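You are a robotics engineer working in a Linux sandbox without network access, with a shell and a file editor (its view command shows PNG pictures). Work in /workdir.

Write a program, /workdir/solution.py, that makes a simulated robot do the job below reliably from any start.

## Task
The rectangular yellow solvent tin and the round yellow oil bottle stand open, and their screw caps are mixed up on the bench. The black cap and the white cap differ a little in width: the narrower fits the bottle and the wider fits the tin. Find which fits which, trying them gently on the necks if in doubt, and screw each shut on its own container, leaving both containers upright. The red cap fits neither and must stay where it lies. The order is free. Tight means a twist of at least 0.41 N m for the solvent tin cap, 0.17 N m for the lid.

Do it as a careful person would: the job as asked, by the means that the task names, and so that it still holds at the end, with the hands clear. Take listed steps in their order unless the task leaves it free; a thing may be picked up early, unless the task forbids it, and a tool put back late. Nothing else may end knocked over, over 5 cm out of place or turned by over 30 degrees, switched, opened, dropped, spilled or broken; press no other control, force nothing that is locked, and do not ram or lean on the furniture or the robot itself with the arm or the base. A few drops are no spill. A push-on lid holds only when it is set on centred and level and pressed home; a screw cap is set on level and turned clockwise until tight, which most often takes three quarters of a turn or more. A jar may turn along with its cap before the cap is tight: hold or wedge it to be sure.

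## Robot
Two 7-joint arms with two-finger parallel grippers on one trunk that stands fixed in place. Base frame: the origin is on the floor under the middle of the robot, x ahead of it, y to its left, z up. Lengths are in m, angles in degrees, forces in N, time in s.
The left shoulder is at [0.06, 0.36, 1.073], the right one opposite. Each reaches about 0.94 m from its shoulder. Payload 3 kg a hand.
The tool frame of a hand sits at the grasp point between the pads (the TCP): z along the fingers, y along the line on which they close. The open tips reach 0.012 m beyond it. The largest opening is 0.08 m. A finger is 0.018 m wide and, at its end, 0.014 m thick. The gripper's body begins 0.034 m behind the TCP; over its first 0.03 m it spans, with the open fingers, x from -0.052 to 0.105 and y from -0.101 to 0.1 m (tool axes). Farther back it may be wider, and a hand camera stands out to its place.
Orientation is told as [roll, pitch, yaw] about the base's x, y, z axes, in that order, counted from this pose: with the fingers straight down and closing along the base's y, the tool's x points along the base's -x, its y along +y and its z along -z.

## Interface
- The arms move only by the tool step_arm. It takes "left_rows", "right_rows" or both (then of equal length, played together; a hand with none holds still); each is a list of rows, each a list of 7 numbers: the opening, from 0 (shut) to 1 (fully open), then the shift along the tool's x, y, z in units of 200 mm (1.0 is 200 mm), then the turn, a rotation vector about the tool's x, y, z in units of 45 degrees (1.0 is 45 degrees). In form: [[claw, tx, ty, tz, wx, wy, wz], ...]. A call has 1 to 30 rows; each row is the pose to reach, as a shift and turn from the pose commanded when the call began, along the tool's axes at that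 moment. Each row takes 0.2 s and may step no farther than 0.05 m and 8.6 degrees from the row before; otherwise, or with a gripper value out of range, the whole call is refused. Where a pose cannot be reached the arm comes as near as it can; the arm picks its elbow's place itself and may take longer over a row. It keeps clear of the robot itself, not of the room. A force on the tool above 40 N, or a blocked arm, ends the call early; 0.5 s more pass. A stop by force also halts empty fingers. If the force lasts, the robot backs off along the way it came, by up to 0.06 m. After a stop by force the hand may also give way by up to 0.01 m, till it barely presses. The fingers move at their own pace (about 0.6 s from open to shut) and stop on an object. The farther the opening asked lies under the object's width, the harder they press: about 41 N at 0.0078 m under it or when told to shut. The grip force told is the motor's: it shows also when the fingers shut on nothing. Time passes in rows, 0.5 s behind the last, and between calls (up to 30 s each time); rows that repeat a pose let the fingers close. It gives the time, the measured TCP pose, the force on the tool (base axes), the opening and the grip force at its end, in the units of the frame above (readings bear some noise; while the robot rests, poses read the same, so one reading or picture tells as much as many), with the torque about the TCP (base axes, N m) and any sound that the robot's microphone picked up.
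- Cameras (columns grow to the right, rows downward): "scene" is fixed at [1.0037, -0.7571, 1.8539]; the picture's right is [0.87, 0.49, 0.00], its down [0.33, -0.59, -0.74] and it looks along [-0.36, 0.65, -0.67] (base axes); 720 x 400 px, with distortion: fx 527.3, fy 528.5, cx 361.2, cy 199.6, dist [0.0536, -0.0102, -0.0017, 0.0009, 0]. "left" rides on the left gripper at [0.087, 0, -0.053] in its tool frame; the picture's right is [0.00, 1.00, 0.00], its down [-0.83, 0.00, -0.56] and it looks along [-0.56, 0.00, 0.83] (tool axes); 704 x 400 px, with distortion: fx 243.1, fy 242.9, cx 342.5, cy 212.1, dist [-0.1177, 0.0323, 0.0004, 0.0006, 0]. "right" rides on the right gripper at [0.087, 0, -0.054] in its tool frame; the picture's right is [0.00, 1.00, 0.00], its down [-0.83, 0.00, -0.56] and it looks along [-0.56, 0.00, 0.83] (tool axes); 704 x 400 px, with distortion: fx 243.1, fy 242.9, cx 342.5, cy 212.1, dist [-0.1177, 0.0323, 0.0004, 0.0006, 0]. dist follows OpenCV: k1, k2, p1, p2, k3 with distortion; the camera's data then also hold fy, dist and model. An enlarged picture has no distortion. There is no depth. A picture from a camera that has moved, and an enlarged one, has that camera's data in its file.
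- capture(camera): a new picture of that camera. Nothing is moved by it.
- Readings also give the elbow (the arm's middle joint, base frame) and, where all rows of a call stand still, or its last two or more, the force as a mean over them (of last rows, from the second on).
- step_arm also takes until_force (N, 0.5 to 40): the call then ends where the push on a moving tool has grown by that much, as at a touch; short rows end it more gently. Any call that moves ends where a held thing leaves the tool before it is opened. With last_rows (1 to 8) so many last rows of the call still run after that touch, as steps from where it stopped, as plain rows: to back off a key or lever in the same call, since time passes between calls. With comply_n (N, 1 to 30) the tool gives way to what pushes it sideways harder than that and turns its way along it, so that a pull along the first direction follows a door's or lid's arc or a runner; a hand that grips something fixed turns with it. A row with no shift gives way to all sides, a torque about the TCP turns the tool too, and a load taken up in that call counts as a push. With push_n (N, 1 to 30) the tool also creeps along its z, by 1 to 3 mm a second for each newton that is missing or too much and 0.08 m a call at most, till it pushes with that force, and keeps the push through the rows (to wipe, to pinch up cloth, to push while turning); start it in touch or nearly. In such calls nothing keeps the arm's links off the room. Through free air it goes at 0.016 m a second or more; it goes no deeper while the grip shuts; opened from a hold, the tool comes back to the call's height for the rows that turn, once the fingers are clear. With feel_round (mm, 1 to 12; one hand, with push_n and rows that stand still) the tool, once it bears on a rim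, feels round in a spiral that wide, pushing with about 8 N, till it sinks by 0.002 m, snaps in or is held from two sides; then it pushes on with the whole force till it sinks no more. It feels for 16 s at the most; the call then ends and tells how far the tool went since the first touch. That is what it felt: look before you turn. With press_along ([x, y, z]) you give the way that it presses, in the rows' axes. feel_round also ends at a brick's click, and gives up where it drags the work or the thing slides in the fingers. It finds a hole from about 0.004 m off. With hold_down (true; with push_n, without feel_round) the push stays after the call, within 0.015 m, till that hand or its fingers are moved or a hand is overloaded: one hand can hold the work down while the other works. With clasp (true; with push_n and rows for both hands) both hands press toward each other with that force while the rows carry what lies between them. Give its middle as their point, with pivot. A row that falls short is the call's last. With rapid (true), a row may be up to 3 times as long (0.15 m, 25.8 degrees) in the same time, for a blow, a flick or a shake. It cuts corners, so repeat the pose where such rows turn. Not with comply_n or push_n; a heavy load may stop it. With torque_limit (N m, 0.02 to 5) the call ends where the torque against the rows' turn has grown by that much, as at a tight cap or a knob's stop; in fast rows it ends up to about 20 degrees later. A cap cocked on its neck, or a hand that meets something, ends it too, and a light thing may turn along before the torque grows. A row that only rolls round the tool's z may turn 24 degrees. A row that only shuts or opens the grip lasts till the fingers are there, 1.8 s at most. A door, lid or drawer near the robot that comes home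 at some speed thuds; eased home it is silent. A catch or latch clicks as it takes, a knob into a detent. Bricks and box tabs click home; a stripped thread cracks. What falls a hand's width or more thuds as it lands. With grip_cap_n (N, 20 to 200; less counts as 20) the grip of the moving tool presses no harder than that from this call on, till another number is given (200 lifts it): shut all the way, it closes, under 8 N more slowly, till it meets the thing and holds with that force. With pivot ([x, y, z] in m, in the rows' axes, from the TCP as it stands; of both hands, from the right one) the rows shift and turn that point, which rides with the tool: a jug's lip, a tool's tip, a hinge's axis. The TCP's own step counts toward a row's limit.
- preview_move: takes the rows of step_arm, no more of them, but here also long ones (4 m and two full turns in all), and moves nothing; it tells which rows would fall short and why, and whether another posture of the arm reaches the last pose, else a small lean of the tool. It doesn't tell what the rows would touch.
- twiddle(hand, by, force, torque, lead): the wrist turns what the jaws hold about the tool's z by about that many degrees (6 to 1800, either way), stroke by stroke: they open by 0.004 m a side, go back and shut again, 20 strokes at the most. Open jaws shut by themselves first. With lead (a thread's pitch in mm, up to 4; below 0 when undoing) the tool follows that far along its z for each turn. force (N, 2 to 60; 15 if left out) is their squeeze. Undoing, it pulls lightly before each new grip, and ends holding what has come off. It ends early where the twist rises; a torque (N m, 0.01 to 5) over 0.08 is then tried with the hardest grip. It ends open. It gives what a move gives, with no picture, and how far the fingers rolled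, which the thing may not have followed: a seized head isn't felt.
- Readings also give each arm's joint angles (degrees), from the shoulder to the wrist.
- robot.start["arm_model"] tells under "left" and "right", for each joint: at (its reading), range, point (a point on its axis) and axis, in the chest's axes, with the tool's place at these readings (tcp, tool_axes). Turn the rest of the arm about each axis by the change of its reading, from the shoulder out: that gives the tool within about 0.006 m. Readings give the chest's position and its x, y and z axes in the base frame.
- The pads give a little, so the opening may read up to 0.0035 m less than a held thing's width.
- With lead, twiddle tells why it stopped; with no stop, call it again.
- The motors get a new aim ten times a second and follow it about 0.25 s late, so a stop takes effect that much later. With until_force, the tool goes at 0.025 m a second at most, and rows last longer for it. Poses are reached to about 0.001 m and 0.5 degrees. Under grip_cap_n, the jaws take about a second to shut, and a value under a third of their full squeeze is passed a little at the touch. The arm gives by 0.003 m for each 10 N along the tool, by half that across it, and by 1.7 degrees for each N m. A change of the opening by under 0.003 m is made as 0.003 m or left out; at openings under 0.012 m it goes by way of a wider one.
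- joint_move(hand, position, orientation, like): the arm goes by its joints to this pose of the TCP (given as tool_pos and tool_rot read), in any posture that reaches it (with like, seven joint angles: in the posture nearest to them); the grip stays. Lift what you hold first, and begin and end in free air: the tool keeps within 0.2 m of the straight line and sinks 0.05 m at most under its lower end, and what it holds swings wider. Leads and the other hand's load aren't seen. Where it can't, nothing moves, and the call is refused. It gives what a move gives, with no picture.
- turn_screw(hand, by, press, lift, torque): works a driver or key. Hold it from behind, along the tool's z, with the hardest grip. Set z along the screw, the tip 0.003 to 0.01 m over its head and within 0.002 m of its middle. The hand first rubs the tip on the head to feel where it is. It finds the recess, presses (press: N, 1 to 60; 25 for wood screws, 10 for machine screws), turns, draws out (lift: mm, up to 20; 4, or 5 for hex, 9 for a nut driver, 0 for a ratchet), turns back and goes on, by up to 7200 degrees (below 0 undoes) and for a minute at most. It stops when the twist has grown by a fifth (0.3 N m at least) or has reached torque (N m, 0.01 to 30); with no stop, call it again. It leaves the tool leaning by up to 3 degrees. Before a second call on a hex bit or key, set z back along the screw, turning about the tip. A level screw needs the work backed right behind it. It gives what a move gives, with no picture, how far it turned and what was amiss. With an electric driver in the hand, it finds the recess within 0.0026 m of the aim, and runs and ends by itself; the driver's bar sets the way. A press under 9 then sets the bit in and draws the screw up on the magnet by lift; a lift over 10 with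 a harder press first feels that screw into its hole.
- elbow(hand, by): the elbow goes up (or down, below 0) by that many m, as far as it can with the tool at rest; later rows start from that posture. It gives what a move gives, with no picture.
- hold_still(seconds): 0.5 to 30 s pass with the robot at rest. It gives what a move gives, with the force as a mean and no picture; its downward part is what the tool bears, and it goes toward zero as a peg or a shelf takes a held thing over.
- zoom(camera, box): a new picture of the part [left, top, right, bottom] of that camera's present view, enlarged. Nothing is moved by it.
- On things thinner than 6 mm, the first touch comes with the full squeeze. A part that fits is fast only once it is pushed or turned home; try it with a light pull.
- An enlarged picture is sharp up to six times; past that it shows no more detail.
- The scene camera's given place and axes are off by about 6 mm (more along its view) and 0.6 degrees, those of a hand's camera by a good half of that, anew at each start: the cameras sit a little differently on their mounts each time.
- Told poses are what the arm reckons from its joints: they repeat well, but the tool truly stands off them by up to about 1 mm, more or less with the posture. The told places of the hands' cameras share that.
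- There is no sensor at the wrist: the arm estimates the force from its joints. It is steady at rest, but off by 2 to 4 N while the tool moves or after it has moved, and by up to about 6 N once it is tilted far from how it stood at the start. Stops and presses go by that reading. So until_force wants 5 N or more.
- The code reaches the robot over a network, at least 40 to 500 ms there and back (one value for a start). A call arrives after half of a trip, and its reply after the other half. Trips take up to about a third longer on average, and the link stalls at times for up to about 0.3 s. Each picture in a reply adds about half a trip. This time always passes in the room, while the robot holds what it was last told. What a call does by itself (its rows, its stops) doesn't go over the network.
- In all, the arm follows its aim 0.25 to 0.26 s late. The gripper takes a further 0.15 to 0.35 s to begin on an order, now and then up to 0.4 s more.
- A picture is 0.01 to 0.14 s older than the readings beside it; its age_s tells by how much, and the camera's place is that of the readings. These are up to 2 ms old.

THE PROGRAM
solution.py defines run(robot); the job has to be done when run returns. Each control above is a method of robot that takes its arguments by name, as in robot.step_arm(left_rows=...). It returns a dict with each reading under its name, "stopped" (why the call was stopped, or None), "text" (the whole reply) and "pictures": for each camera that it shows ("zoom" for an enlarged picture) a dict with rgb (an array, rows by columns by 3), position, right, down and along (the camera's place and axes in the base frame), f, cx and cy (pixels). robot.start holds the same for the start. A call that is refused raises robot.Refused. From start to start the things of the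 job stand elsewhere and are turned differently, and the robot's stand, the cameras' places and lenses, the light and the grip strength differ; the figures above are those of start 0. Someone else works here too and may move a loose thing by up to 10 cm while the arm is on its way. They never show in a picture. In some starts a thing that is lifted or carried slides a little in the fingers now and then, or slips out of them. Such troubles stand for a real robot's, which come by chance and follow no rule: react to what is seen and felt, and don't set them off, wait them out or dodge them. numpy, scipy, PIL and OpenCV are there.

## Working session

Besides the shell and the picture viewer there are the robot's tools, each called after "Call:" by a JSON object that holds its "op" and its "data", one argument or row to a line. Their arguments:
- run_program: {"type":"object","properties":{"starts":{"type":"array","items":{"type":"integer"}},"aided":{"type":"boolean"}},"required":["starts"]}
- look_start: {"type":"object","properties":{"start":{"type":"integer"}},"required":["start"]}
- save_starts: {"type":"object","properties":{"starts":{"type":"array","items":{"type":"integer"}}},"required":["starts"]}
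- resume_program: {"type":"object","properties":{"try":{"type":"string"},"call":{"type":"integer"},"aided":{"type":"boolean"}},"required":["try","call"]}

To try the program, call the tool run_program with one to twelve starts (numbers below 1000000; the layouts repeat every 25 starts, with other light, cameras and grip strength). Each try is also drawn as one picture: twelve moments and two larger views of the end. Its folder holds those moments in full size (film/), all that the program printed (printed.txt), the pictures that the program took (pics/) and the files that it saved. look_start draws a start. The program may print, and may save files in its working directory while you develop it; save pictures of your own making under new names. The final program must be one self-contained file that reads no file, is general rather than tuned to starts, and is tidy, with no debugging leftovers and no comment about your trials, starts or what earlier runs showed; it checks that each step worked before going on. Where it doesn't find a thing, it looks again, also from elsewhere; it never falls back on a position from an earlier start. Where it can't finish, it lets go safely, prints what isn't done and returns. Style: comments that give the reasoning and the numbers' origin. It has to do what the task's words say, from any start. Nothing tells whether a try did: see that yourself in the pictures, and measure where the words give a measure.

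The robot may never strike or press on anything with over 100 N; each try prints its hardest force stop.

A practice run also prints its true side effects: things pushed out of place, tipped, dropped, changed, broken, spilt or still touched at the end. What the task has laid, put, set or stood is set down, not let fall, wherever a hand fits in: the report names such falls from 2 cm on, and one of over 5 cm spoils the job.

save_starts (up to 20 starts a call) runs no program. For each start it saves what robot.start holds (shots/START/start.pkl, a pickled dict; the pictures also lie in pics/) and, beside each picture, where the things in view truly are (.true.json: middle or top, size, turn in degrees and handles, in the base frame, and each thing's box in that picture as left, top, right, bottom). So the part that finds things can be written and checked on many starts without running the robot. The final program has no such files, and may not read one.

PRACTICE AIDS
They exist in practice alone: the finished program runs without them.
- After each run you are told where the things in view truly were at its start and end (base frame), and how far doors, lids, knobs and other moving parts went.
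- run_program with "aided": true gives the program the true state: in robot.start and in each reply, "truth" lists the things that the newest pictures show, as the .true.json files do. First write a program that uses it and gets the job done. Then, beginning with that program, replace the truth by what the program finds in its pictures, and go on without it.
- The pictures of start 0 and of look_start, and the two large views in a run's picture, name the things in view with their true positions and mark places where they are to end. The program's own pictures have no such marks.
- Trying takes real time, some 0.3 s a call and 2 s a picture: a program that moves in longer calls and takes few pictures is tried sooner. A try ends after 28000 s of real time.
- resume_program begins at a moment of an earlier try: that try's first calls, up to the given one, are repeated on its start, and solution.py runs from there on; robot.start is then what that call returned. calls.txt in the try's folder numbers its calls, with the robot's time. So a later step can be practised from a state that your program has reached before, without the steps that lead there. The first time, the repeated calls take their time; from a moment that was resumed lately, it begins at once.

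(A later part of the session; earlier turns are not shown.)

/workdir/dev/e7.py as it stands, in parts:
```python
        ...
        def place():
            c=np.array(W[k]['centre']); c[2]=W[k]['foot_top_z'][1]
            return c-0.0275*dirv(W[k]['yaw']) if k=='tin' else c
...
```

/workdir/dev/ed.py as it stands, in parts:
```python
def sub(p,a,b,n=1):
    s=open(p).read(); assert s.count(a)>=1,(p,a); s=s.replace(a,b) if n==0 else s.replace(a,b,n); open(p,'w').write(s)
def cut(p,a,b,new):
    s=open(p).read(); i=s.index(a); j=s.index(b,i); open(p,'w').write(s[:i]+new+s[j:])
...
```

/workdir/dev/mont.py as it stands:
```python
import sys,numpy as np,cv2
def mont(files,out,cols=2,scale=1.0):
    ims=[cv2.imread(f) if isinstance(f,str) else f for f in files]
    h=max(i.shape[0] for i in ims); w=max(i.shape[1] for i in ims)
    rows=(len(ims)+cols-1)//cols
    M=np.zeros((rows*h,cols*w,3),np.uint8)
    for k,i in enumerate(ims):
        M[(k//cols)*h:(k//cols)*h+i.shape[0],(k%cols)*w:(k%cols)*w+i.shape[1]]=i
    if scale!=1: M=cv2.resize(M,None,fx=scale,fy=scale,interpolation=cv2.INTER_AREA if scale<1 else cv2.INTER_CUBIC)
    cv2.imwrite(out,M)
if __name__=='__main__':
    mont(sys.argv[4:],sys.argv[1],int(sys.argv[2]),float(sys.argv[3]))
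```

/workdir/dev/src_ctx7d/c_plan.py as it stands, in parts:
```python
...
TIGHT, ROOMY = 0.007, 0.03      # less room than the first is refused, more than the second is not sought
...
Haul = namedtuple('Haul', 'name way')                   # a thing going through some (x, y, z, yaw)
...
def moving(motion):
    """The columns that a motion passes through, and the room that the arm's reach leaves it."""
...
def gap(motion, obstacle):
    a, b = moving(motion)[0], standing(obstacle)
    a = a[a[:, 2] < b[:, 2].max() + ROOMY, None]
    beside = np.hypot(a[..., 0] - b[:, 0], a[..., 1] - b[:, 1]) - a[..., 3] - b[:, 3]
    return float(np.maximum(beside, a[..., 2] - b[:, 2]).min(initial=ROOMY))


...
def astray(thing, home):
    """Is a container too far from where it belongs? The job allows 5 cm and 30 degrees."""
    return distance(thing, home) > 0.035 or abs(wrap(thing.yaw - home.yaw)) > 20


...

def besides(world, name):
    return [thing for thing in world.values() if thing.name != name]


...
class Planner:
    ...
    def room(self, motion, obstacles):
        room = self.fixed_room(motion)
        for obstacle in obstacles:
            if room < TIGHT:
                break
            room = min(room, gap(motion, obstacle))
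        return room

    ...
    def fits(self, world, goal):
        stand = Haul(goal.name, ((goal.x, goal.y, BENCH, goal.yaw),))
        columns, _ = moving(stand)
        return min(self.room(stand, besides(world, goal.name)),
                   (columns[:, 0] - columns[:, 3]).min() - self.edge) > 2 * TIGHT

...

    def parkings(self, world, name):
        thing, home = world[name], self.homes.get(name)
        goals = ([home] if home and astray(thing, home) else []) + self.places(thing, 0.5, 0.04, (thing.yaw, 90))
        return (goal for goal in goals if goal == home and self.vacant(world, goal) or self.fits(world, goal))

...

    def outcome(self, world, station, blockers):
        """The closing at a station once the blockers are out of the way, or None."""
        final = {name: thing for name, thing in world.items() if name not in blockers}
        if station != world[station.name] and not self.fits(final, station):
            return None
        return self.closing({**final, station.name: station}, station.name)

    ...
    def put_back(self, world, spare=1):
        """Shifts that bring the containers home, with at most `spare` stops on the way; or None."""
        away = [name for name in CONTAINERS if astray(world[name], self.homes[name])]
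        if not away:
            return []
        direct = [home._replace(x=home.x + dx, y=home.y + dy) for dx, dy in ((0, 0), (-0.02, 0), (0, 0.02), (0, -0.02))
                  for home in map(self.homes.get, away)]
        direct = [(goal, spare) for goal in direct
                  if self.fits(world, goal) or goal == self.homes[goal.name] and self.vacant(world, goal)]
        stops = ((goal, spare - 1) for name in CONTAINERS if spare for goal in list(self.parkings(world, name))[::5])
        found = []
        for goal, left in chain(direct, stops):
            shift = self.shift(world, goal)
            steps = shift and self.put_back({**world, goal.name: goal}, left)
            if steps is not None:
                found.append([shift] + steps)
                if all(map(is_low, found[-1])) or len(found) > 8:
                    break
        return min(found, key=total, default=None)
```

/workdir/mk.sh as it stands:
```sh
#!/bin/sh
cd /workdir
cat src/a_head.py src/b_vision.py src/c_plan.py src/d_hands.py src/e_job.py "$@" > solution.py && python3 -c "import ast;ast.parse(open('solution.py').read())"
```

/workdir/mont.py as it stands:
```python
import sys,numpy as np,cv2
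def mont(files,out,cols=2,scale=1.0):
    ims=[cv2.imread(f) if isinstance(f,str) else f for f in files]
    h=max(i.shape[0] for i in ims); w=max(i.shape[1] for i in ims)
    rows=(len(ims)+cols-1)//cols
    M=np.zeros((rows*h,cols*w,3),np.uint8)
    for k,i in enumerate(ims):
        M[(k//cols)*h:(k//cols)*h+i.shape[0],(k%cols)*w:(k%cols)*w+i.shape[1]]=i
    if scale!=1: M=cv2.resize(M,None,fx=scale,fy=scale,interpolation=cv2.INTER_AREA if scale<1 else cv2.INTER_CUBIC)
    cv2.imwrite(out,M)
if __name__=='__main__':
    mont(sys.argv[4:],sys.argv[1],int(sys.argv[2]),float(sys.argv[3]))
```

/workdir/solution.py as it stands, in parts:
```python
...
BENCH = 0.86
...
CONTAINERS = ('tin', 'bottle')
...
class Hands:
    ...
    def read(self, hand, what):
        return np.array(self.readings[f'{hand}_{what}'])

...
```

Call:
{"op": "run_program", "data": {
  "starts": [3011,3012,3013,3014,3015,3016,3017,3018,3019,3020,3021,3022],
  "aided": false
}}

```text
start 3011: the program ran to its end; ended at 1003 s after 563 calls; force stops 0; side effects: none; picture: runs/052_start3011/film.png
truly, at the start (base frame, m): yellow solvent tin middle [0.663, -0.024, 0.951], turned 178.0 degrees; lemon oil bottle middle [0.712, -0.23, 0.934], turned -48.0 degrees; solvent tin cap middle [0.7, -0.307, 0.867], turned -90.0 degrees; lid middle [0.7, 0.113, 0.868], turned -90.0 degrees; small glass jar middle [0.71, -0.45, 0.895], turned -90.0 degrees; lid middle [0.67, -0.107, 0.871], turned -90.0 degrees
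truly, at the end (base frame, m): yellow solvent tin middle [0.663, -0.025, 0.951], turned 179.0 degrees; lemon oil bottle middle [0.713, -0.23, 0.934], turned -46.0 degrees; lid middle [0.713, -0.23, 1.003], turned -124.0 degrees; small glass jar middle [0.71, -0.45, 0.895], turned -90.0 degrees; spare pickup middle [0.736, -0.549, 0.868], turned -98.0 degrees
The black cap is 29.6 mm wide and goes on the bottle.
The white cap is 32.5 mm wide and goes on the tin.
The tin is shut; the twist reached 0.86 N m.
Starting over: something has slipped out of the fingers
Starting over: something has slipped out of the fingers
Starting over: something has slipped out of the fingers
Starting over: something has slipped out of the fingers
Starting over: something has slipped out of the fingers
Starting over: something has slipped out of the fingers
Starting over: the tin seems to have been moved
The bottle is shut; the twist reached 0.44 N m.
Both containers are shut tight and in their places.

start 3012: the program ran to its end; ended at 648 s after 353 calls; force stops 0; side effects: none; picture: runs/052_start3012/film.png
truly, at the start (base frame, m): yellow solvent tin middle [0.684, 0.033, 0.951], turned -4.0 degrees; lemon oil bottle middle [0.756, -0.286, 0.934], turned -72.0 degrees; lid middle [0.65, 0.149, 0.868], turned -90.0 degrees; lid middle [0.62, -0.071, 0.871], turned -90.0 degrees; small glass jar middle [0.66, -0.4, 0.895], turned -90.0 degrees; solvent tin cap middle [0.65, -0.271, 0.867], turned -90.0 degrees
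truly, at the end (base frame, m): yellow solvent tin middle [0.684, 0.033, 0.951], turned -4.0 degrees; lemon oil bottle middle [0.756, -0.286, 0.934], turned -73.0 degrees; small glass jar middle [0.66, -0.4, 0.895], turned -90.0 degrees; lid middle [0.756, -0.286, 1.003], turned -15.0 degrees; spare pickup middle [0.686, -0.499, 0.868], turned -98.0 degrees; spare pickup middle [0.746, -0.591, 0.868], turned -78.0 degrees
truly, parts that move: soldering station switch turns from -14 (shut) to 14 (open) degrees: -14 at the start, -14 to -14 on the way, -14 at the end; heat dial turns from 0 (shut) to 240 (open) degrees: 0 at the start, 0 to 0 on the way, 0 at the end
The black cap is 29.6 mm wide and goes on the bottle.
The white cap is 32.4 mm wide and goes on the tin.
The tin is shut; the twist reached 0.81 N m.
The bottle is shut; the twist reached 0.37 N m.
Both containers are shut tight and in their places.

start 3013: the program ran to its end; ended at 570 s after 335 calls; force stops 0; side effects: none; picture: runs/052_start3013/film.png
truly, at the start (base frame, m): yellow solvent tin middle [0.738, 0.22, 0.951], turned 21.0 degrees; lemon oil bottle middle [0.682, -0.1, 0.934], turned 28.0 degrees; lid middle [0.65, 0.236, 0.868], turned -90.0 degrees; small glass jar middle [0.66, -0.35, 0.895], turned -90.0 degrees; solvent tin cap middle [0.65, -0.184, 0.867], turned -90.0 degrees
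truly, at the end (base frame, m): yellow solvent tin middle [0.737, 0.22, 0.954], turned 21.0 degrees; lemon oil bottle middle [0.66, -0.1, 0.934], turned 29.0 degrees; solvent tin cap middle [0.708, 0.21, 1.043], turned -52.0 degrees; small glass jar middle [0.66, -0.35, 0.895], turned -90.0 degrees; spare pickup middle [0.685, -0.45, 0.868], turned -98.0 degrees; spare pickup middle [0.745, -0.541, 0.868], turned -78.0 degrees; lid middle [0.66, -0.1, 1.003], turned -30.0 degrees
The black cap is 29.6 mm wide and goes on the bottle.
The white cap is 32.4 mm wide and goes on the tin.
The tin is shut; the twist reached 0.88 N m.
The bottle is shut; the twist reached 0.48 N m.
Both containers are shut tight and in their places.

start 3014: the program ran to its end; ended at 906 s after 461 calls; force stops 0; side effects: none; picture: runs/052_start3014/film.png
truly, at the start (base frame, m): yellow solvent tin middle [0.78, 0.219, 0.951], turned -49.0 degrees; lemon oil bottle middle [0.818, 0.036, 0.934], turned 96.0 degrees; solvent tin cap middle [0.7, -0.025, 0.867], turned -90.0 degrees
truly, at the end (base frame, m): yellow solvent tin middle [0.78, 0.22, 0.951], turned -50.0 degrees; lemon oil bottle middle [0.814, 0.019, 0.934], turned 96.0 degrees; solvent tin cap middle [0.762, 0.241, 1.041], turned 14.0 degrees; small glass jar middle [0.71, -0.4, 0.895], turned -90.0 degrees; spare pickup middle [0.736, -0.499, 0.868], turned -98.0 degrees
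truly, parts that move: kitchen scale tare button slides from 0 (shut) to 2 (open) mm: -0 at the start, -0 to -0 on the way, -0 at the end
The black cap is 29.6 mm wide and goes on the bottle.
The white cap is 32.5 mm wide and goes on the tin.
Starting over: something has slipped out of the fingers
Starting over: something has slipped out of the fingers
The bottle is shut; the twist reached 0.49 N m.
The tin is shut; the twist reached 0.71 N m.
Both containers are shut tight and in their places.

start 3015: the program ran to its end; ended at 851 s after 398 calls; force stops 0; side effects: none; picture: runs/052_start3015/film.png
truly, at the start (base frame, m): yellow solvent tin middle [0.79, 0.102, 0.951], turned -11.0 degrees; lemon oil bottle middle [0.637, -0.351, 0.934], turned 177.0 degrees; small glass jar middle [0.71, -0.45, 0.895], turned -90.0 degrees; solvent tin cap middle [0.7, -0.303, 0.867], turned -90.0 degrees; lid middle [0.7, 0.117, 0.868], turned -90.0 degrees; spare pickup middle [0.736, -0.549, 0.868], turned -98.0 degrees
truly, at the end (base frame, m): yellow solvent tin middle [0.791, 0.102, 0.951], turned -11.0 degrees; lemon oil bottle middle [0.637, -0.349, 0.934], turned 168.0 degrees; lid middle [0.637, -0.349, 1.003], turned -25.0 degrees; small glass jar middle [0.71, -0.45, 0.895], turned -90.0 degrees; spare pickup middle [0.736, -0.549, 0.868], turned -98.0 degrees
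truly, parts that move: tilt disc screw turns from 0 (shut) to 360 (open) degrees: 0 at the start, 0 to 0 on the way, 0 at the end
The black cap is 29.5 mm wide and goes on the bottle.
The white cap is 32.5 mm wide and goes on the tin.
The tin is shut; the twist reached 0.87 N m.
The bottle is shut; the twist reached 0.44 N m.
Both containers are shut tight and in their places.

start 3016: the program ran to its end; ended at 722 s after 392 calls; force stops 0; side effects: none; picture: runs/052_start3016/film.png
truly, at the start (base frame, m): yellow solvent tin middle [0.787, 0.183, 0.951], turned 60.0 degrees; lemon oil bottle middle [0.812, -0.195, 0.934], turned -117.0 degrees; lid middle [0.75, 0.093, 0.868], turned -90.0 degrees; lid middle [0.72, -0.127, 0.871], turned -90.0 degrees
truly, at the end (base frame, m): yellow solvent tin middle [0.78, 0.18, 0.951], turned 58.0 degrees; lemon oil bottle middle [0.788, -0.2, 0.934], turned -120.0 degrees; small glass jar middle [0.76, -0.4, 0.895], turned -90.0 degrees; solvent tin cap middle [0.766, 0.157, 1.041], turned 101.0 degrees; lid middle [0.788, -0.2, 1.003], turned 41.0 degrees
truly, parts that move: third tool chest drawer slides from 0 (shut) to 375 (open) mm: 0 at the start, 0 to 0 on the way, 0 at the end; fourth tool chest drawer slides from 0 (shut) to 375 (open) mm: 0 at the start, 0 to 0 on the way, 0 at the end
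The black cap is 29.5 mm wide and goes on the bottle.
The white cap is 32.4 mm wide and goes on the tin.
The bottle is shut; the twist reached 0.51 N m.
The tin is shut; the twist reached 0.76 N m.
Both containers are shut tight and in their places.

start 3017: the program ran to its end; ended at 930 s after 415 calls; force stops 0; side effects: none; picture: runs/052_start3017/film.png
truly, at the start (base frame, m): yellow solvent tin middle [0.767, 0.117, 0.951], turned 84.0 degrees; lemon oil bottle middle [0.807, -0.053, 0.934], turned -16.0 degrees; lid middle [0.7, 0.32, 0.868], turned -90.0 degrees; lid middle [0.67, 0.1, 0.871], turned -90.0 degrees; solvent tin cap middle [0.7, -0.1, 0.867], turned -90.0 degrees
truly, at the end (base frame, m): yellow solvent tin middle [0.767, 0.117, 0.951], turned 84.0 degrees; lemon oil bottle middle [0.806, -0.054, 0.934], turned -21.0 degrees; small glass jar middle [0.71, -0.35, 0.895], turned -90.0 degrees; spare pickup middle [0.736, -0.449, 0.868], turned -98.0 degrees
The black cap is 29.6 mm wide and goes on the bottle.
The white cap is 32.4 mm wide and goes on the tin.
Starting over: something has slipped out of the fingers
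Starting over: something has slipped out of the fingers
The bottle is shut; the twist reached 0.39 N m.
The tin is shut; the twist reached 0.86 N m.
Both containers are shut tight and in their places.

start 3018: the program ran to its end; ended at 862 s after 476 calls; force stops 0; side effects: none; picture: runs/052_start3018/film.png
truly, at the start (base frame, m): yellow solvent tin middle [0.732, 0.431, 0.951], turned -18.0 degrees; lemon oil bottle middle [0.716, -0.234, 0.934], turned -83.0 degrees; solvent tin cap middle [0.7, -0.106, 0.867], turned -90.0 degrees; small glass jar middle [0.71, -0.35, 0.895], turned -90.0 degrees; lid middle [0.7, 0.314, 0.868], turned -90.0 degrees
truly, at the end (base frame, m): yellow solvent tin middle [0.733, 0.432, 0.951], turned -18.0 degrees; lemon oil bottle middle [0.715, -0.235, 0.934], turned -76.0 degrees; solvent tin cap middle [0.707, 0.44, 1.041], turned 23.0 degrees; lid middle [0.715, -0.235, 1.003], turned -153.0 degrees; small glass jar middle [0.71, -0.35, 0.895], turned -90.0 degrees; spare pickup middle [0.735, -0.45, 0.868], turned -98.0 degrees
The black cap is 29.5 mm wide and goes on the bottle.
The white cap is 32.6 mm wide and goes on the tin.
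Starting over: something has slipped out of the fingers
The bottle is shut; the twist reached 0.47 N m.
Starting over: something has slipped out of the fingers
The tin is shut; the twist reached 0.81 N m.
Both containers are shut tight and in their places.

start 3019: the program ran to its end; ended at 1008 s after 461 calls; force stops 0; side effects: none; picture: runs/052_start3019/film.png
truly, at the start (base frame, m): yellow solvent tin middle [0.59, 0.038, 0.951], turned 59.0 degrees; lemon oil bottle middle [0.743, -0.243, 0.934], turned 143.0 degrees; small glass jar middle [0.66, -0.35, 0.895], turned -90.0 degrees; solvent tin cap middle [0.65, -0.285, 0.867], turned -90.0 degrees; spare pickup middle [0.686, -0.449, 0.868], turned -98.0 degrees; lid middle [0.65, 0.135, 0.868], turned -90.0 degrees; lid middle [0.62, -0.085, 0.871], turned -90.0 degrees; spare pickup middle [0.746, -0.541, 0.868], turned -78.0 degrees
truly, at the end (base frame, m): yellow solvent tin middle [0.589, 0.038, 0.951], turned 59.0 degrees; lemon oil bottle middle [0.742, -0.245, 0.934], turned 140.0 degrees; small glass jar middle [0.66, -0.35, 0.895], turned -90.0 degrees; lid middle [0.742, -0.245, 1.003], turned -32.0 degrees; spare pickup middle [0.686, -0.449, 0.868], turned -98.0 degrees; spare pickup middle [0.746, -0.541, 0.868], turned -78.0 degrees
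truly, parts that move: soldering station switch turns from -14 (shut) to 14 (open) degrees: -14 at the start, -14 to -14 on the way, -14 at the end
The black cap is 29.6 mm wide and goes on the bottle.
The white cap is 32.5 mm wide and goes on the tin.
Starting over: something has slipped out of the fingers
The bottle is shut; the twist reached 0.37 N m.
Starting over: the bottle seems to have been moved
The tin is shut; the twist reached 0.89 N m.
Both containers are shut tight and in their places.

start 3020: the program ran to its end; ended at 941 s after 503 calls; force stops 0; side effects: none; picture: runs/052_start3020/film.png
truly, at the start (base frame, m): yellow solvent tin middle [0.637, 0.327, 0.951], turned 106.0 degrees; lemon oil bottle middle [0.786, 0.058, 0.934], turned 9.0 degrees; lid middle [0.7, 0.43, 0.868], turned -90.0 degrees; solvent tin cap middle [0.7, 0.01, 0.867], turned -90.0 degrees
truly, at the end (base frame, m): yellow solvent tin middle [0.637, 0.326, 0.951], turned 107.0 degrees; lemon oil bottle middle [0.787, 0.058, 0.934], turned 13.0 degrees; solvent tin cap middle [0.645, 0.299, 1.042], turned 22.0 degrees; small glass jar middle [0.71, -0.35, 0.895], turned -90.0 degrees; spare pickup middle [0.735, -0.45, 0.868], turned -98.0 degrees; lid middle [0.67, 0.21, 0.871], turned -90.0 degrees
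truly, parts that move: kitchen scale tare button slides from 0 (shut) to 2 (open) mm: -0 at the start, -0 to -0 on the way, -0 at the end
The black cap is 29.6 mm wide and goes on the bottle.
The white cap is 32.3 mm wide and goes on the tin.
The tin is shut; the twist reached 0.74 N m.
Starting over: something has slipped out of the fingers
Starting over: something has slipped out of the fingers
The bottle is shut; the twist reached 0.41 N m.
Both containers are shut tight and in their places.

start 3021: the program ran to its end; ended at 701 s after 400 calls; force stops 0; side effects: none; picture: runs/052_start3021/film.png
truly, at the start (base frame, m): yellow solvent tin middle [0.672, 0.38, 0.951], turned -43.0 degrees; lemon oil bottle middle [0.713, -0.047, 0.934], turned 76.0 degrees; lid middle [0.65, 0.293, 0.868], turned -90.0 degrees; solvent tin cap middle [0.65, -0.127, 0.867], turned -90.0 degrees; lid middle [0.62, 0.073, 0.871], turned -90.0 degrees
truly, at the end (base frame, m): yellow solvent tin middle [0.672, 0.38, 0.951], turned -45.0 degrees; lemon oil bottle middle [0.713, -0.046, 0.934], turned 76.0 degrees; solvent tin cap middle [0.652, 0.4, 1.041], turned 75.0 degrees; small glass jar middle [0.66, -0.4, 0.895], turned -90.0 degrees; spare pickup middle [0.686, -0.499, 0.868], turned -98.0 degrees
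The black cap is 29.6 mm wide and goes on the bottle.
The white cap is 32.5 mm wide and goes on the tin.
The bottle is shut; the twist reached 0.45 N m.
The tin is shut; the twist reached 0.67 N m.
Both containers are shut tight and in their places.

start 3022: the program ran to its end; ended at 701 s after 356 calls; force stops 0; side effects: none; picture: runs/052_start3022/film.png
truly, at the start (base frame, m): yellow solvent tin middle [0.749, 0.462, 0.951], turned 74.0 degrees; lemon oil bottle middle [0.765, -0.148, 0.934], turned -39.0 degrees; lid middle [0.65, 0.368, 0.868], turned -90.0 degrees; lid middle [0.62, 0.148, 0.871], turned -90.0 degrees; solvent tin cap middle [0.65, -0.052, 0.867], turned -90.0 degrees
truly, at the end (base frame, m): yellow solvent tin middle [0.75, 0.461, 0.951], turned 74.0 degrees; lemon oil bottle middle [0.765, -0.146, 0.934], turned -39.0 degrees; solvent tin cap middle [0.742, 0.434, 1.041], turned 73.0 degrees; small glass jar middle [0.66, -0.4, 0.895], turned -90.0 degrees; spare pickup middle [0.686, -0.499, 0.868], turned -98.0 degrees
The black cap is 29.5 mm wide and goes on the bottle.
The white cap is 32.5 mm wide and goes on the tin.
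The bottle is shut; the twist reached 0.50 N m.
Starting over: the bottle seems to have been moved
The tin is shut; the twist reached 0.62 N m.
Both containers are shut tight and in their places.
```

```bash
cd /workdir; ls runs/052_start3013/pics/*.png | tail -5; python3 - <<'EOF'
import cv2,glob
from mont import mont
d='runs/052_start3013'
f=sorted(glob.glob(d+'/pics/*left.png'))
mont([cv2.imread(sorted(glob.glob(d+'/film/*'))[0]),cv2.imread(sorted(glob.glob(d+'/film/*'))[-1]),f[1],f[-2],f[2],f[-1]],'/tmp/m.png',2,1.2)
EOF
```

```text
runs/052_start3013/pics/353_left.png
runs/052_start3013/pics/371_left.png
runs/052_start3013/pics/372_right.png
runs/052_start3013/pics/374_left.png
runs/052_start3013/pics/375_right.png
```

View /tmp/m.png

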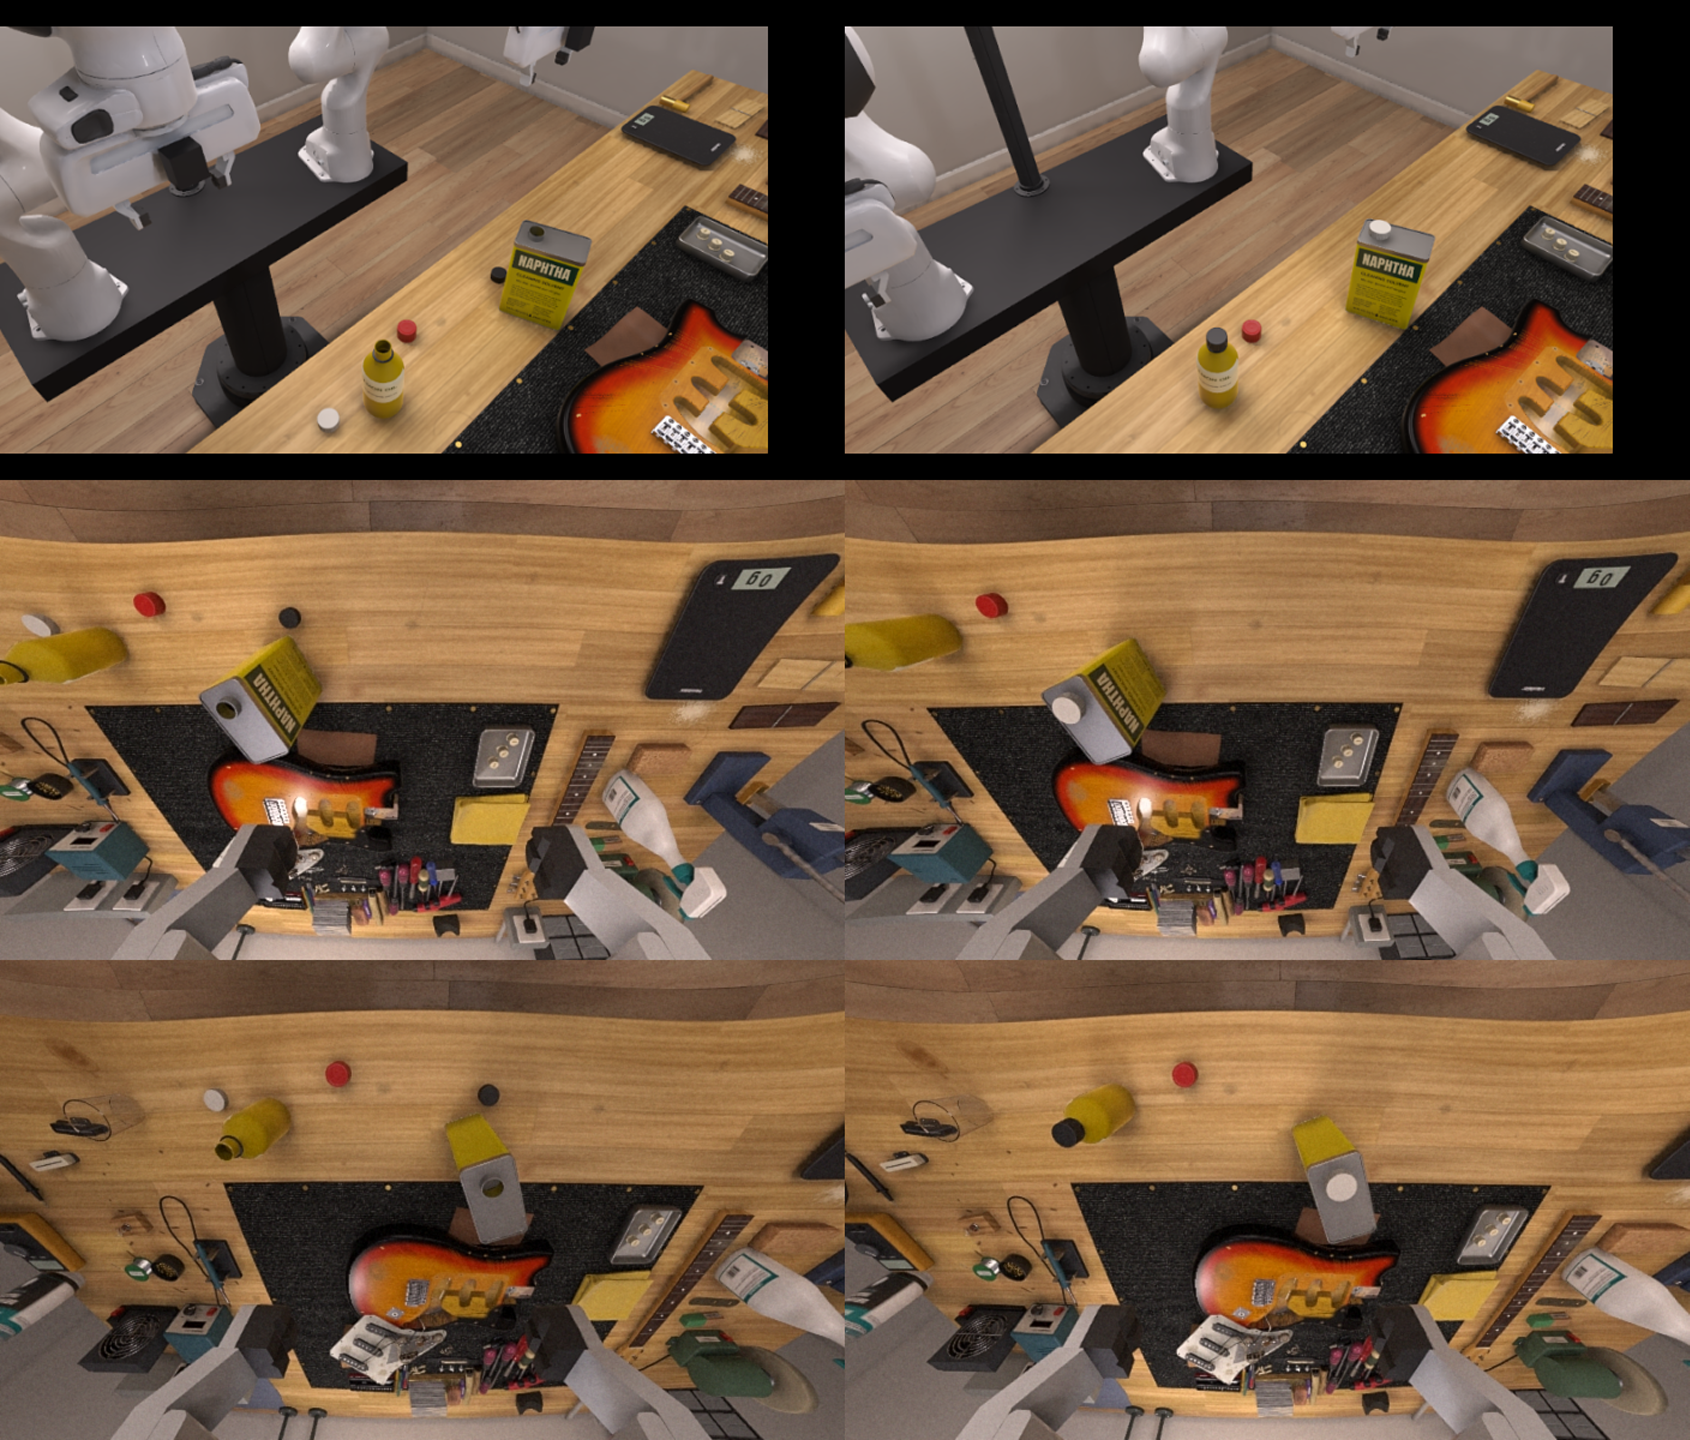

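```bash
cd /workdir; cat > /tmp/e5.py <<'EOF'
exec(open('/workdir/dev/ed.py').read())
cut(C,"    def parkings(self","    def outcome(self",'''    def homecomings(self, world, names):
        """Where those of these containers that are astray can be put back, best first.

        A place may be hard by the mat, whose edge a corner could land on. Then one a little
        way off comes first, and the very spot last: it need only be free of other things.
        """
        homes = [home for name, home in self.homes.items() if name in names and astray(world[name], home)]
        near = [home._replace(x=home.x + dx, y=home.y + dy)
                for dx, dy in ((0, 0), (-0.01, 0), (-0.02, 0), (0, 0.02), (0, -0.02)) for home in homes]
        goals = [goal for goal in near if self.fits(world, goal)]
        return goals + [home for home in homes if home not in goals
                        and all(gap(stand_at(home), thing) > TIGHT for thing in besides(world, home.name))]

    def parkings(self, world, name):
        places = self.places(world[name], 0.5, 0.04, (world[name].yaw, 90))
        return chain(self.homecomings(world, [name])[:1], filter(partial(self.fits, world), places))

''')
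sub(C,"""        stand = Haul(goal.name, ((goal.x, goal.y, BENCH, goal.yaw),))
        columns, _ = moving(stand)
        return min(self.room(stand, besides(world, goal.name)),
""","""        columns, _ = moving(stand_at(goal))
        return min(self.room(stand_at(goal), besides(world, goal.name)),
""")
sub(C,"""def besides(world, name):""","""def stand_at(place):
    return Haul(place.name, ((place.x, place.y, BENCH, place.yaw),))


def besides(world, name):""")
cut(C,"        away = [name for name in CONTAINERS if astray","        stops = ((goal, spare - 1)","""        if not any(astray(world[name], self.homes[name]) for name in CONTAINERS):
            return []
        direct = [(goal, spare) for goal in self.homecomings(world, CONTAINERS)]
""")
EOF
python3 /tmp/e5.py; ./mk.sh; diff dev/src_ctx7d/c_plan.py src/c_plan.py | wc -l; grep -n vacant solution.py; head -40 dev/tp.py; head -30 dev/tp2.py
```

```text
51
import pickle,glob,time,sys
exec(open('src/a_head.py').read()+open('src/b_vision.py').read()+open('src/c_plan.py').read())
sys.path.insert(0,'dev'); from lay import layout
def make(n,rng=None):
    W=layout(n); wx,wy=W['white']['centre'][:2]; xe=round(wx-0.12,2) if n!=10 else 0.63
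    world={'white':Thing('white',wx,wy),'black':Thing('black',wx,wy+0.42),'red':Thing('red',wx-0.03,wy+0.2),
      'tin':Thing('tin',*W['tin']['centre'][:2],float(wrap(W['tin']['yaw']+180))),'bottle':Thing('bottle',*W['bottle']['centre'][:2])}
    jy=W['jar']['centre'][1] if 'jar' in W else -0.35
    bare=(GRID_X>xe)&~((GRID_X>xe+0.26)&(GRID_Y>jy+0.17))&(np.hypot(GRID_X-xe-0.13,GRID_Y-jy)>0.035)&(box_distance(GRID_X-xe-0.155,GRID_Y-jy+0.1,90,(0.042,0.015))>0)
    if rng is not None:
        for _ in range(200):
            k=rng.choice(['tin','bottle','white','black']); a=rng.uniform(0,360); d=rng.uniform(0.04,0.1)*heading(a); t=world[k]
            t=Thing(k,t.x+d[0],t.y+d[1],float(wrap(t.yaw+(rng.uniform(-40,40) if k=='tin' else 0))))
            if Planner(bare,xe,{},{},[]).room(Haul(k,((t.x,t.y,BENCH,t.yaw),)),[o for o in world.values() if o.name!=k])>0.01: world[k]=t; break
    return world,bare,xe
def step(s):
    if isinstance(s,Shift):
        g=s.grasp
        return '%s%s%s>(%.2f,%.2f%s)%s%s'%(g.hand[0].upper(),s.thing.name[:3],'N' if s.thing.name=='tin' and g.opening==AJAR else '',s.goal.x,s.goal.y,',%+d'%wrap(s.goal.yaw-s.thing.yaw) if s.thing.name=='tin' else '','p%d'%g.pose.pitch if g.pose.pitch else '','H' if s.way[0].z-g.pose.z>0.02 else '')
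    return '[%s %s %d c%.1f]'%(s.hand[0],s.thing.name[:3],s.yaw,s.cost)
def sim(n,rng=None):
    world,bare,xe=make(n%25,rng); caps={'tin':'white','bottle':'black'}; t0=time.time(); homes={k:world[k] for k in CONTAINERS}
    P,u=Planner(bare,xe,caps,homes,[]).plan(world,list(CONTAINERS))
    print(n,'%.0fs'%(time.time()-t0),'%.1f'%total(P),'FAIL%d %s'%(u,[(t.name,round(float(t.x),3),round(float(t.y),3),round(t.yaw)) for t in world.values()]) if u else '',' '.join(map(step,P)),flush=True)
if __name__=='__main__':
    for n in range(int(sys.argv[1]),int(sys.argv[2])): sim(n,np.random.default_rng(n) if n>=25 else None)
import sys; sys.argv=[sys.argv[0]]+sys.argv[1:]
src=open('dev/tp.py').read().split("if __name__")[0]; exec(src)
_make=make
def make(n,rng):
    world,bare,xe=_make(n); wy=world['white'].y; P=Planner(bare,xe,{},{},[])
    del world['tin'],world['bottle']
    for k in CONTAINERS:
        while 1:
            t=Thing(k,xe+rng.uniform(0.06,0.22),wy+rng.uniform(0.05,0.56),rng.uniform(-180,180)) if k=='tin' else Thing(k,xe+rng.uniform(0.04,0.24),wy+rng.uniform(-0.1,0.2))
            h=Haul(k,((t.x,t.y,BENCH,t.yaw),))
            if P.room(h,list(world.values()))>0.015 and abs(t.y)<0.48: world[k]=t; break
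    return world,bare,xe
for n in range(int(sys.argv[1]),int(sys.argv[2])): sim(n,np.random.default_rng(n))
```

```bash
cd /workdir; (OMP_NUM_THREADS=1 python3 dev/tp.py 0 70 > /tmp/tp_a.txt 2>&1 &  OMP_NUM_THREADS=1 python3 dev/tp2.py 0 60 > /tmp/tp_b.txt 2>&1; wait); wc -l /tmp/tp_?.txt; grep -E "FAIL|Error" /tmp/tp_?.txt | cut -c1-250; for f in /tmp/tp_?.txt; do awk '{t=$2+0; s+=t; if(t>m)m=t; c+=$3; if($0~/H( |$)/)h++} END{print s/NR,m,c/NR,h+0}' $f; done; sed -n 14p /tmp/tp_a.txt
```

```text
Still running in the background as job /tmp/bash_jobs.1000/3bd7d6cb4b4b (pid 9911).
```

```bash
cd /workdir; wc -l /tmp/tp_?.txt; grep -E "FAIL|Error" /tmp/tp_?.txt | cut -c1-250; for f in /tmp/tp_?.txt; do awk '{printf "%s ",$2} END{print ""}' $f; done; ls /tmp/*.txt dev/*.txt 2>/dev/null | head -20; uptime
```

```text
   49 /tmp/tp_a.txt
   54 /tmp/tp_b.txt
  103 total
21s 5s 31s 11s 15s 41s 5s 43s 12s 4s 34s 21s 7s 11s 22s 25s 47s 17s 22s 29s 48s 22s 29s 40s 15s 35s 4s 20s 14s 14s 48s 4s 49s 11s 4s 35s 23s 7s 20s 24s 12s 82s 16s 24s 9s 52s 19s 28s 54s 
19s 13s 35s 9s 1s 29s 51s 81s 18s 10s 55s 5s 20s 13s 13s 23s 15s 11s 23s 60s 25s 4s 28s 20s 26s 27s 11s 26s 5s 17s 19s 34s 64s 13s 81s 6s 14s 2s 15s 15s 4s 20s 20s 5s 37s 31s 0s 22s 33s 8s 20s 1s 19s 1s 
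/tmp/p1.txt
/tmp/p2.txt
/tmp/tp0.txt
/tmp/tp1.txt
/tmp/tp2_a.txt
/tmp/tp3_new.txt
/tmp/tp3_old.txt
/tmp/tp_a.txt
/tmp/tp_b.txt
/tmp/tp_dist.txt
 07:25:16 up  8:42,  0 users,  load average: 2.06, 2.03, 2.18
```

```bash
cd /workdir; for f in /tmp/tp0.txt /tmp/tp1.txt /tmp/tp2_a.txt /tmp/tp_dist.txt /tmp/tp_a.txt /tmp/tp_b.txt; do echo $f; awk '{printf "%s:%s/%s%s ",$1,$2,$3,($0~/H( |$)/?"H":"")} END{print ""}' $f | cut -c1-420; done
```

```text
/tmp/tp0.txt
0:12s/7.4 1:3s/8.2 2:16s/7.7 3:9s/7.1 4:10s/7.0 5:29s/12.8 6:4s/5.1 7:27s/12.8H 8:8s/6.4 9:3s/5.9 10:22s/10.5 11:13s/9.4 12:7s/4.6 
/tmp/tp1.txt
13:9s/5.8 14:19s/9.0 15:25s/10.3 16:58s/9.3 17:14s/6.3 18:19s/7.0 19:28s/7.4 20:36s/9.4H 21:14s/7.8 22:19s/6.1 23:19s/8.8 24:13s/10.5 
/tmp/tp2_a.txt
100:15s/8.4 101:13s/5.8 102:21s/5.7 103:79s/9.1 104:39s/6.3 105:142s/11.0H 106:20s/5.9 107:49s/11.3H 108:30s/9.7 109:35s/9.1 110:6s/8.1 111:32s/10.1 112:2s/3.0 113:2s/2.7 114:18s/6.7 115:24s/8.0 116:73s/12.0 117:17s/7.9 118:43s/9.6 119:93s/9.2 120:18s/7.1 121:24s/6.6 122:26s/6.4 123:33s/9.5 124:11s/12.0 125:13s/5.7 126:16s/7.0 127:28s/8.4 128:28s/6.6 129:5s/4.2 130:71s/14.2H 131:35s/6.1 132:27s/10.2 133:27s/10.2H 134
/tmp/tp_dist.txt
25:33s/8.8 26:4s/8.1 27:21s/7.9 28:15s/7.3 29:19s/6.8 30:50s/10.3 31:5s/5.8 32:45s/13.0H 33:12s/6.3 34:3s/6.0 35:35s/9.3 36:23s/8.0 37:7s/4.8 38:19s/6.8 39:22s/9.8 40:10s/8.8 41:77s/11.2 42:13s/7.9 43:21s/7.1 44:8s/6.5 45:37s/9.2H 46:14s/5.7 47:25s/7.4 48:42s/9.3 49:11s/10.0 50:13s/8.1 51:22s/9.3 52:30s/8.7 53:21s/8.0 54:9s/8.7 55:22s/12.8 56:4s/5.6 57:32s/12.0H 58:13s/8.2 59:3s/5.8 60:66s/11.5H 61:43s/11.0 62:6s/4.9
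/tmp/tp_a.txt
0:21s/8.1 1:5s/7.9 2:31s/9.6H 3:11s/7.2 4:15s/6.7 5:41s/12.7 6:5s/5.2 7:43s/13.1H 8:12s/6.4 9:4s/5.8 10:34s/10.4 11:21s/9.8 12:7s/4.7 13:11s/5.9 14:22s/9.8 15:25s/10.1 16:47s/11.1 17:17s/6.3 18:22s/7.1 19:29s/7.6 20:48s/9.2H 21:22s/7.3 22:29s/7.7 23:40s/8.1 24:15s/9.9 25:35s/8.8 26:4s/7.9 27:20s/7.9 28:14s/7.3 29:14s/6.7 30:48s/10.3 31:4s/5.6 32:49s/13.0H 33:11s/6.3 34:4s/6.0 35:35s/9.3 36:23s/8.0 37:7s/4.8 38:20s/6.
/tmp/tp_b.txt
0:19s/8.4 1:13s/6.2 2:35s/9.7H 3:9s/7.5 4:1s/3.2 5:29s/9.6 6:51s/5.7 7:81s/11.8H 8:18s/7.3 9:10s/8.0 10:55s/11.2 11:5s/8.2 12:20s/5.9 13:13s/6.5 14:13s/6.6 15:23s/10.3 16:15s/10.4 17:11s/7.3 18:23s/9.7 19:60s/9.3 20:25s/6.2 21:4s/3.9 22:28s/7.9 23:20s/8.8 24:26s/11.2 25:27s/8.1 26:11s/9.3 27:26s/7.7H 28:5s/7.2 29:17s/8.7 30:19s/9.9H 31:34s/7.8 32:64s/13.5H 33:13s/5.7 34:81s/10.8 35:6s/6.8 36:14s/4.9 37:2s/3.1 38:15s/
```

```bash
cd /workdir; cat /tmp/bash_jobs.1000/3bd7d6cb4b4b/stdout; sed -n '3p;8p;17p;21p' /tmp/tp_a.txt; sed "s#src/#dev/src_ctx7d/#g" dev/tp.py > dev/tp_old.py; OMP_NUM_THREADS=1 python3 dev/tp_old.py 2 3 & OMP_NUM_THREADS=1 python3 dev/tp_old.py 16 17; wait
```

```text
   70 /tmp/tp_a.txt
   60 /tmp/tp_b.txt
  130 total
24.0286 83 8.21714 7
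25.05 159 7.88667 8
13 11s 5.9  Ltin>(0.59,0.12,+84) [r tin -75 c0.4] Ltin>(0.73,0.10,+0) Lbot>(0.67,-0.07)p12 [l bot 75 c0.0] Ltin>(0.74,0.22,-84)
2 31s 9.6  Rbot>(0.64,-0.12)p20 [l bot 75 c0.2] Rbot>(0.81,-0.09)p20 Lwhi>(0.70,0.40)p12H Ltin>(0.76,0.23,+18) [l tin 75 c0.0] Ltin>(0.71,0.24,-18)
7 43s 13.1  Lbot>(0.71,-0.03)p12 [l bot 75 c0.0] Lbot>(0.79,0.05)p12 Rwhi>(0.71,0.15)p-45 Ltin>(0.69,-0.03,-89)H [l tin 75 c0.0] Ltin>(0.77,0.41,+89)H Lbot>(0.72,-0.05)p12
16 47s 11.1  Rwhi>(0.71,-0.30)p-20 Rbot>(0.83,-0.20)p12 LtinN>(0.73,-0.00,+30)p12 [r tin -90 c0.7] Ltin>(0.79,0.25,+0)p12 Rbot>(0.69,-0.05)p12 [l bot 60 c0.1] Ltin>(0.79,0.18,-30) Rbot>(0.81,-0.20)p12
20 48s 9.2  Lwhi>(0.66,-0.05)p12 Ltin>(0.64,0.10,-2)H [r tin -75 c0.0] Lbot>(0.66,-0.10)p-12 [l bot 75 c0.0] Ltin>(0.64,0.33,+2) Lbot>(0.79,0.06)p12
2 32s 9.6  Rbot>(0.64,-0.12)p20 [l bot 75 c0.2] Rbot>(0.81,-0.09)p20 Lwhi>(0.70,0.40)p12H Ltin>(0.76,0.23,+18) [l tin 75 c0.0] Ltin>(0.71,0.24,-18)
16 62s 11.1  Rwhi>(0.71,-0.30)p-20 Rbot>(0.83,-0.20)p12 LtinN>(0.73,-0.00,+30)p12 [r tin -90 c0.7] Ltin>(0.79,0.25,+0)p12 Rbot>(0.69,-0.05)p12 [l bot 60 c0.1] Ltin>(0.79,0.18,-30) Rbot>(0.81,-0.20)p12
```

```bash
cd /workdir; ./mk.sh; cp -r src dev/src_ctx7e; cp solution.py dev/final_053.py; grep -c DEV solution.py; awk 'length>120' solution.py | wc -l
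```

```text
0
0
```

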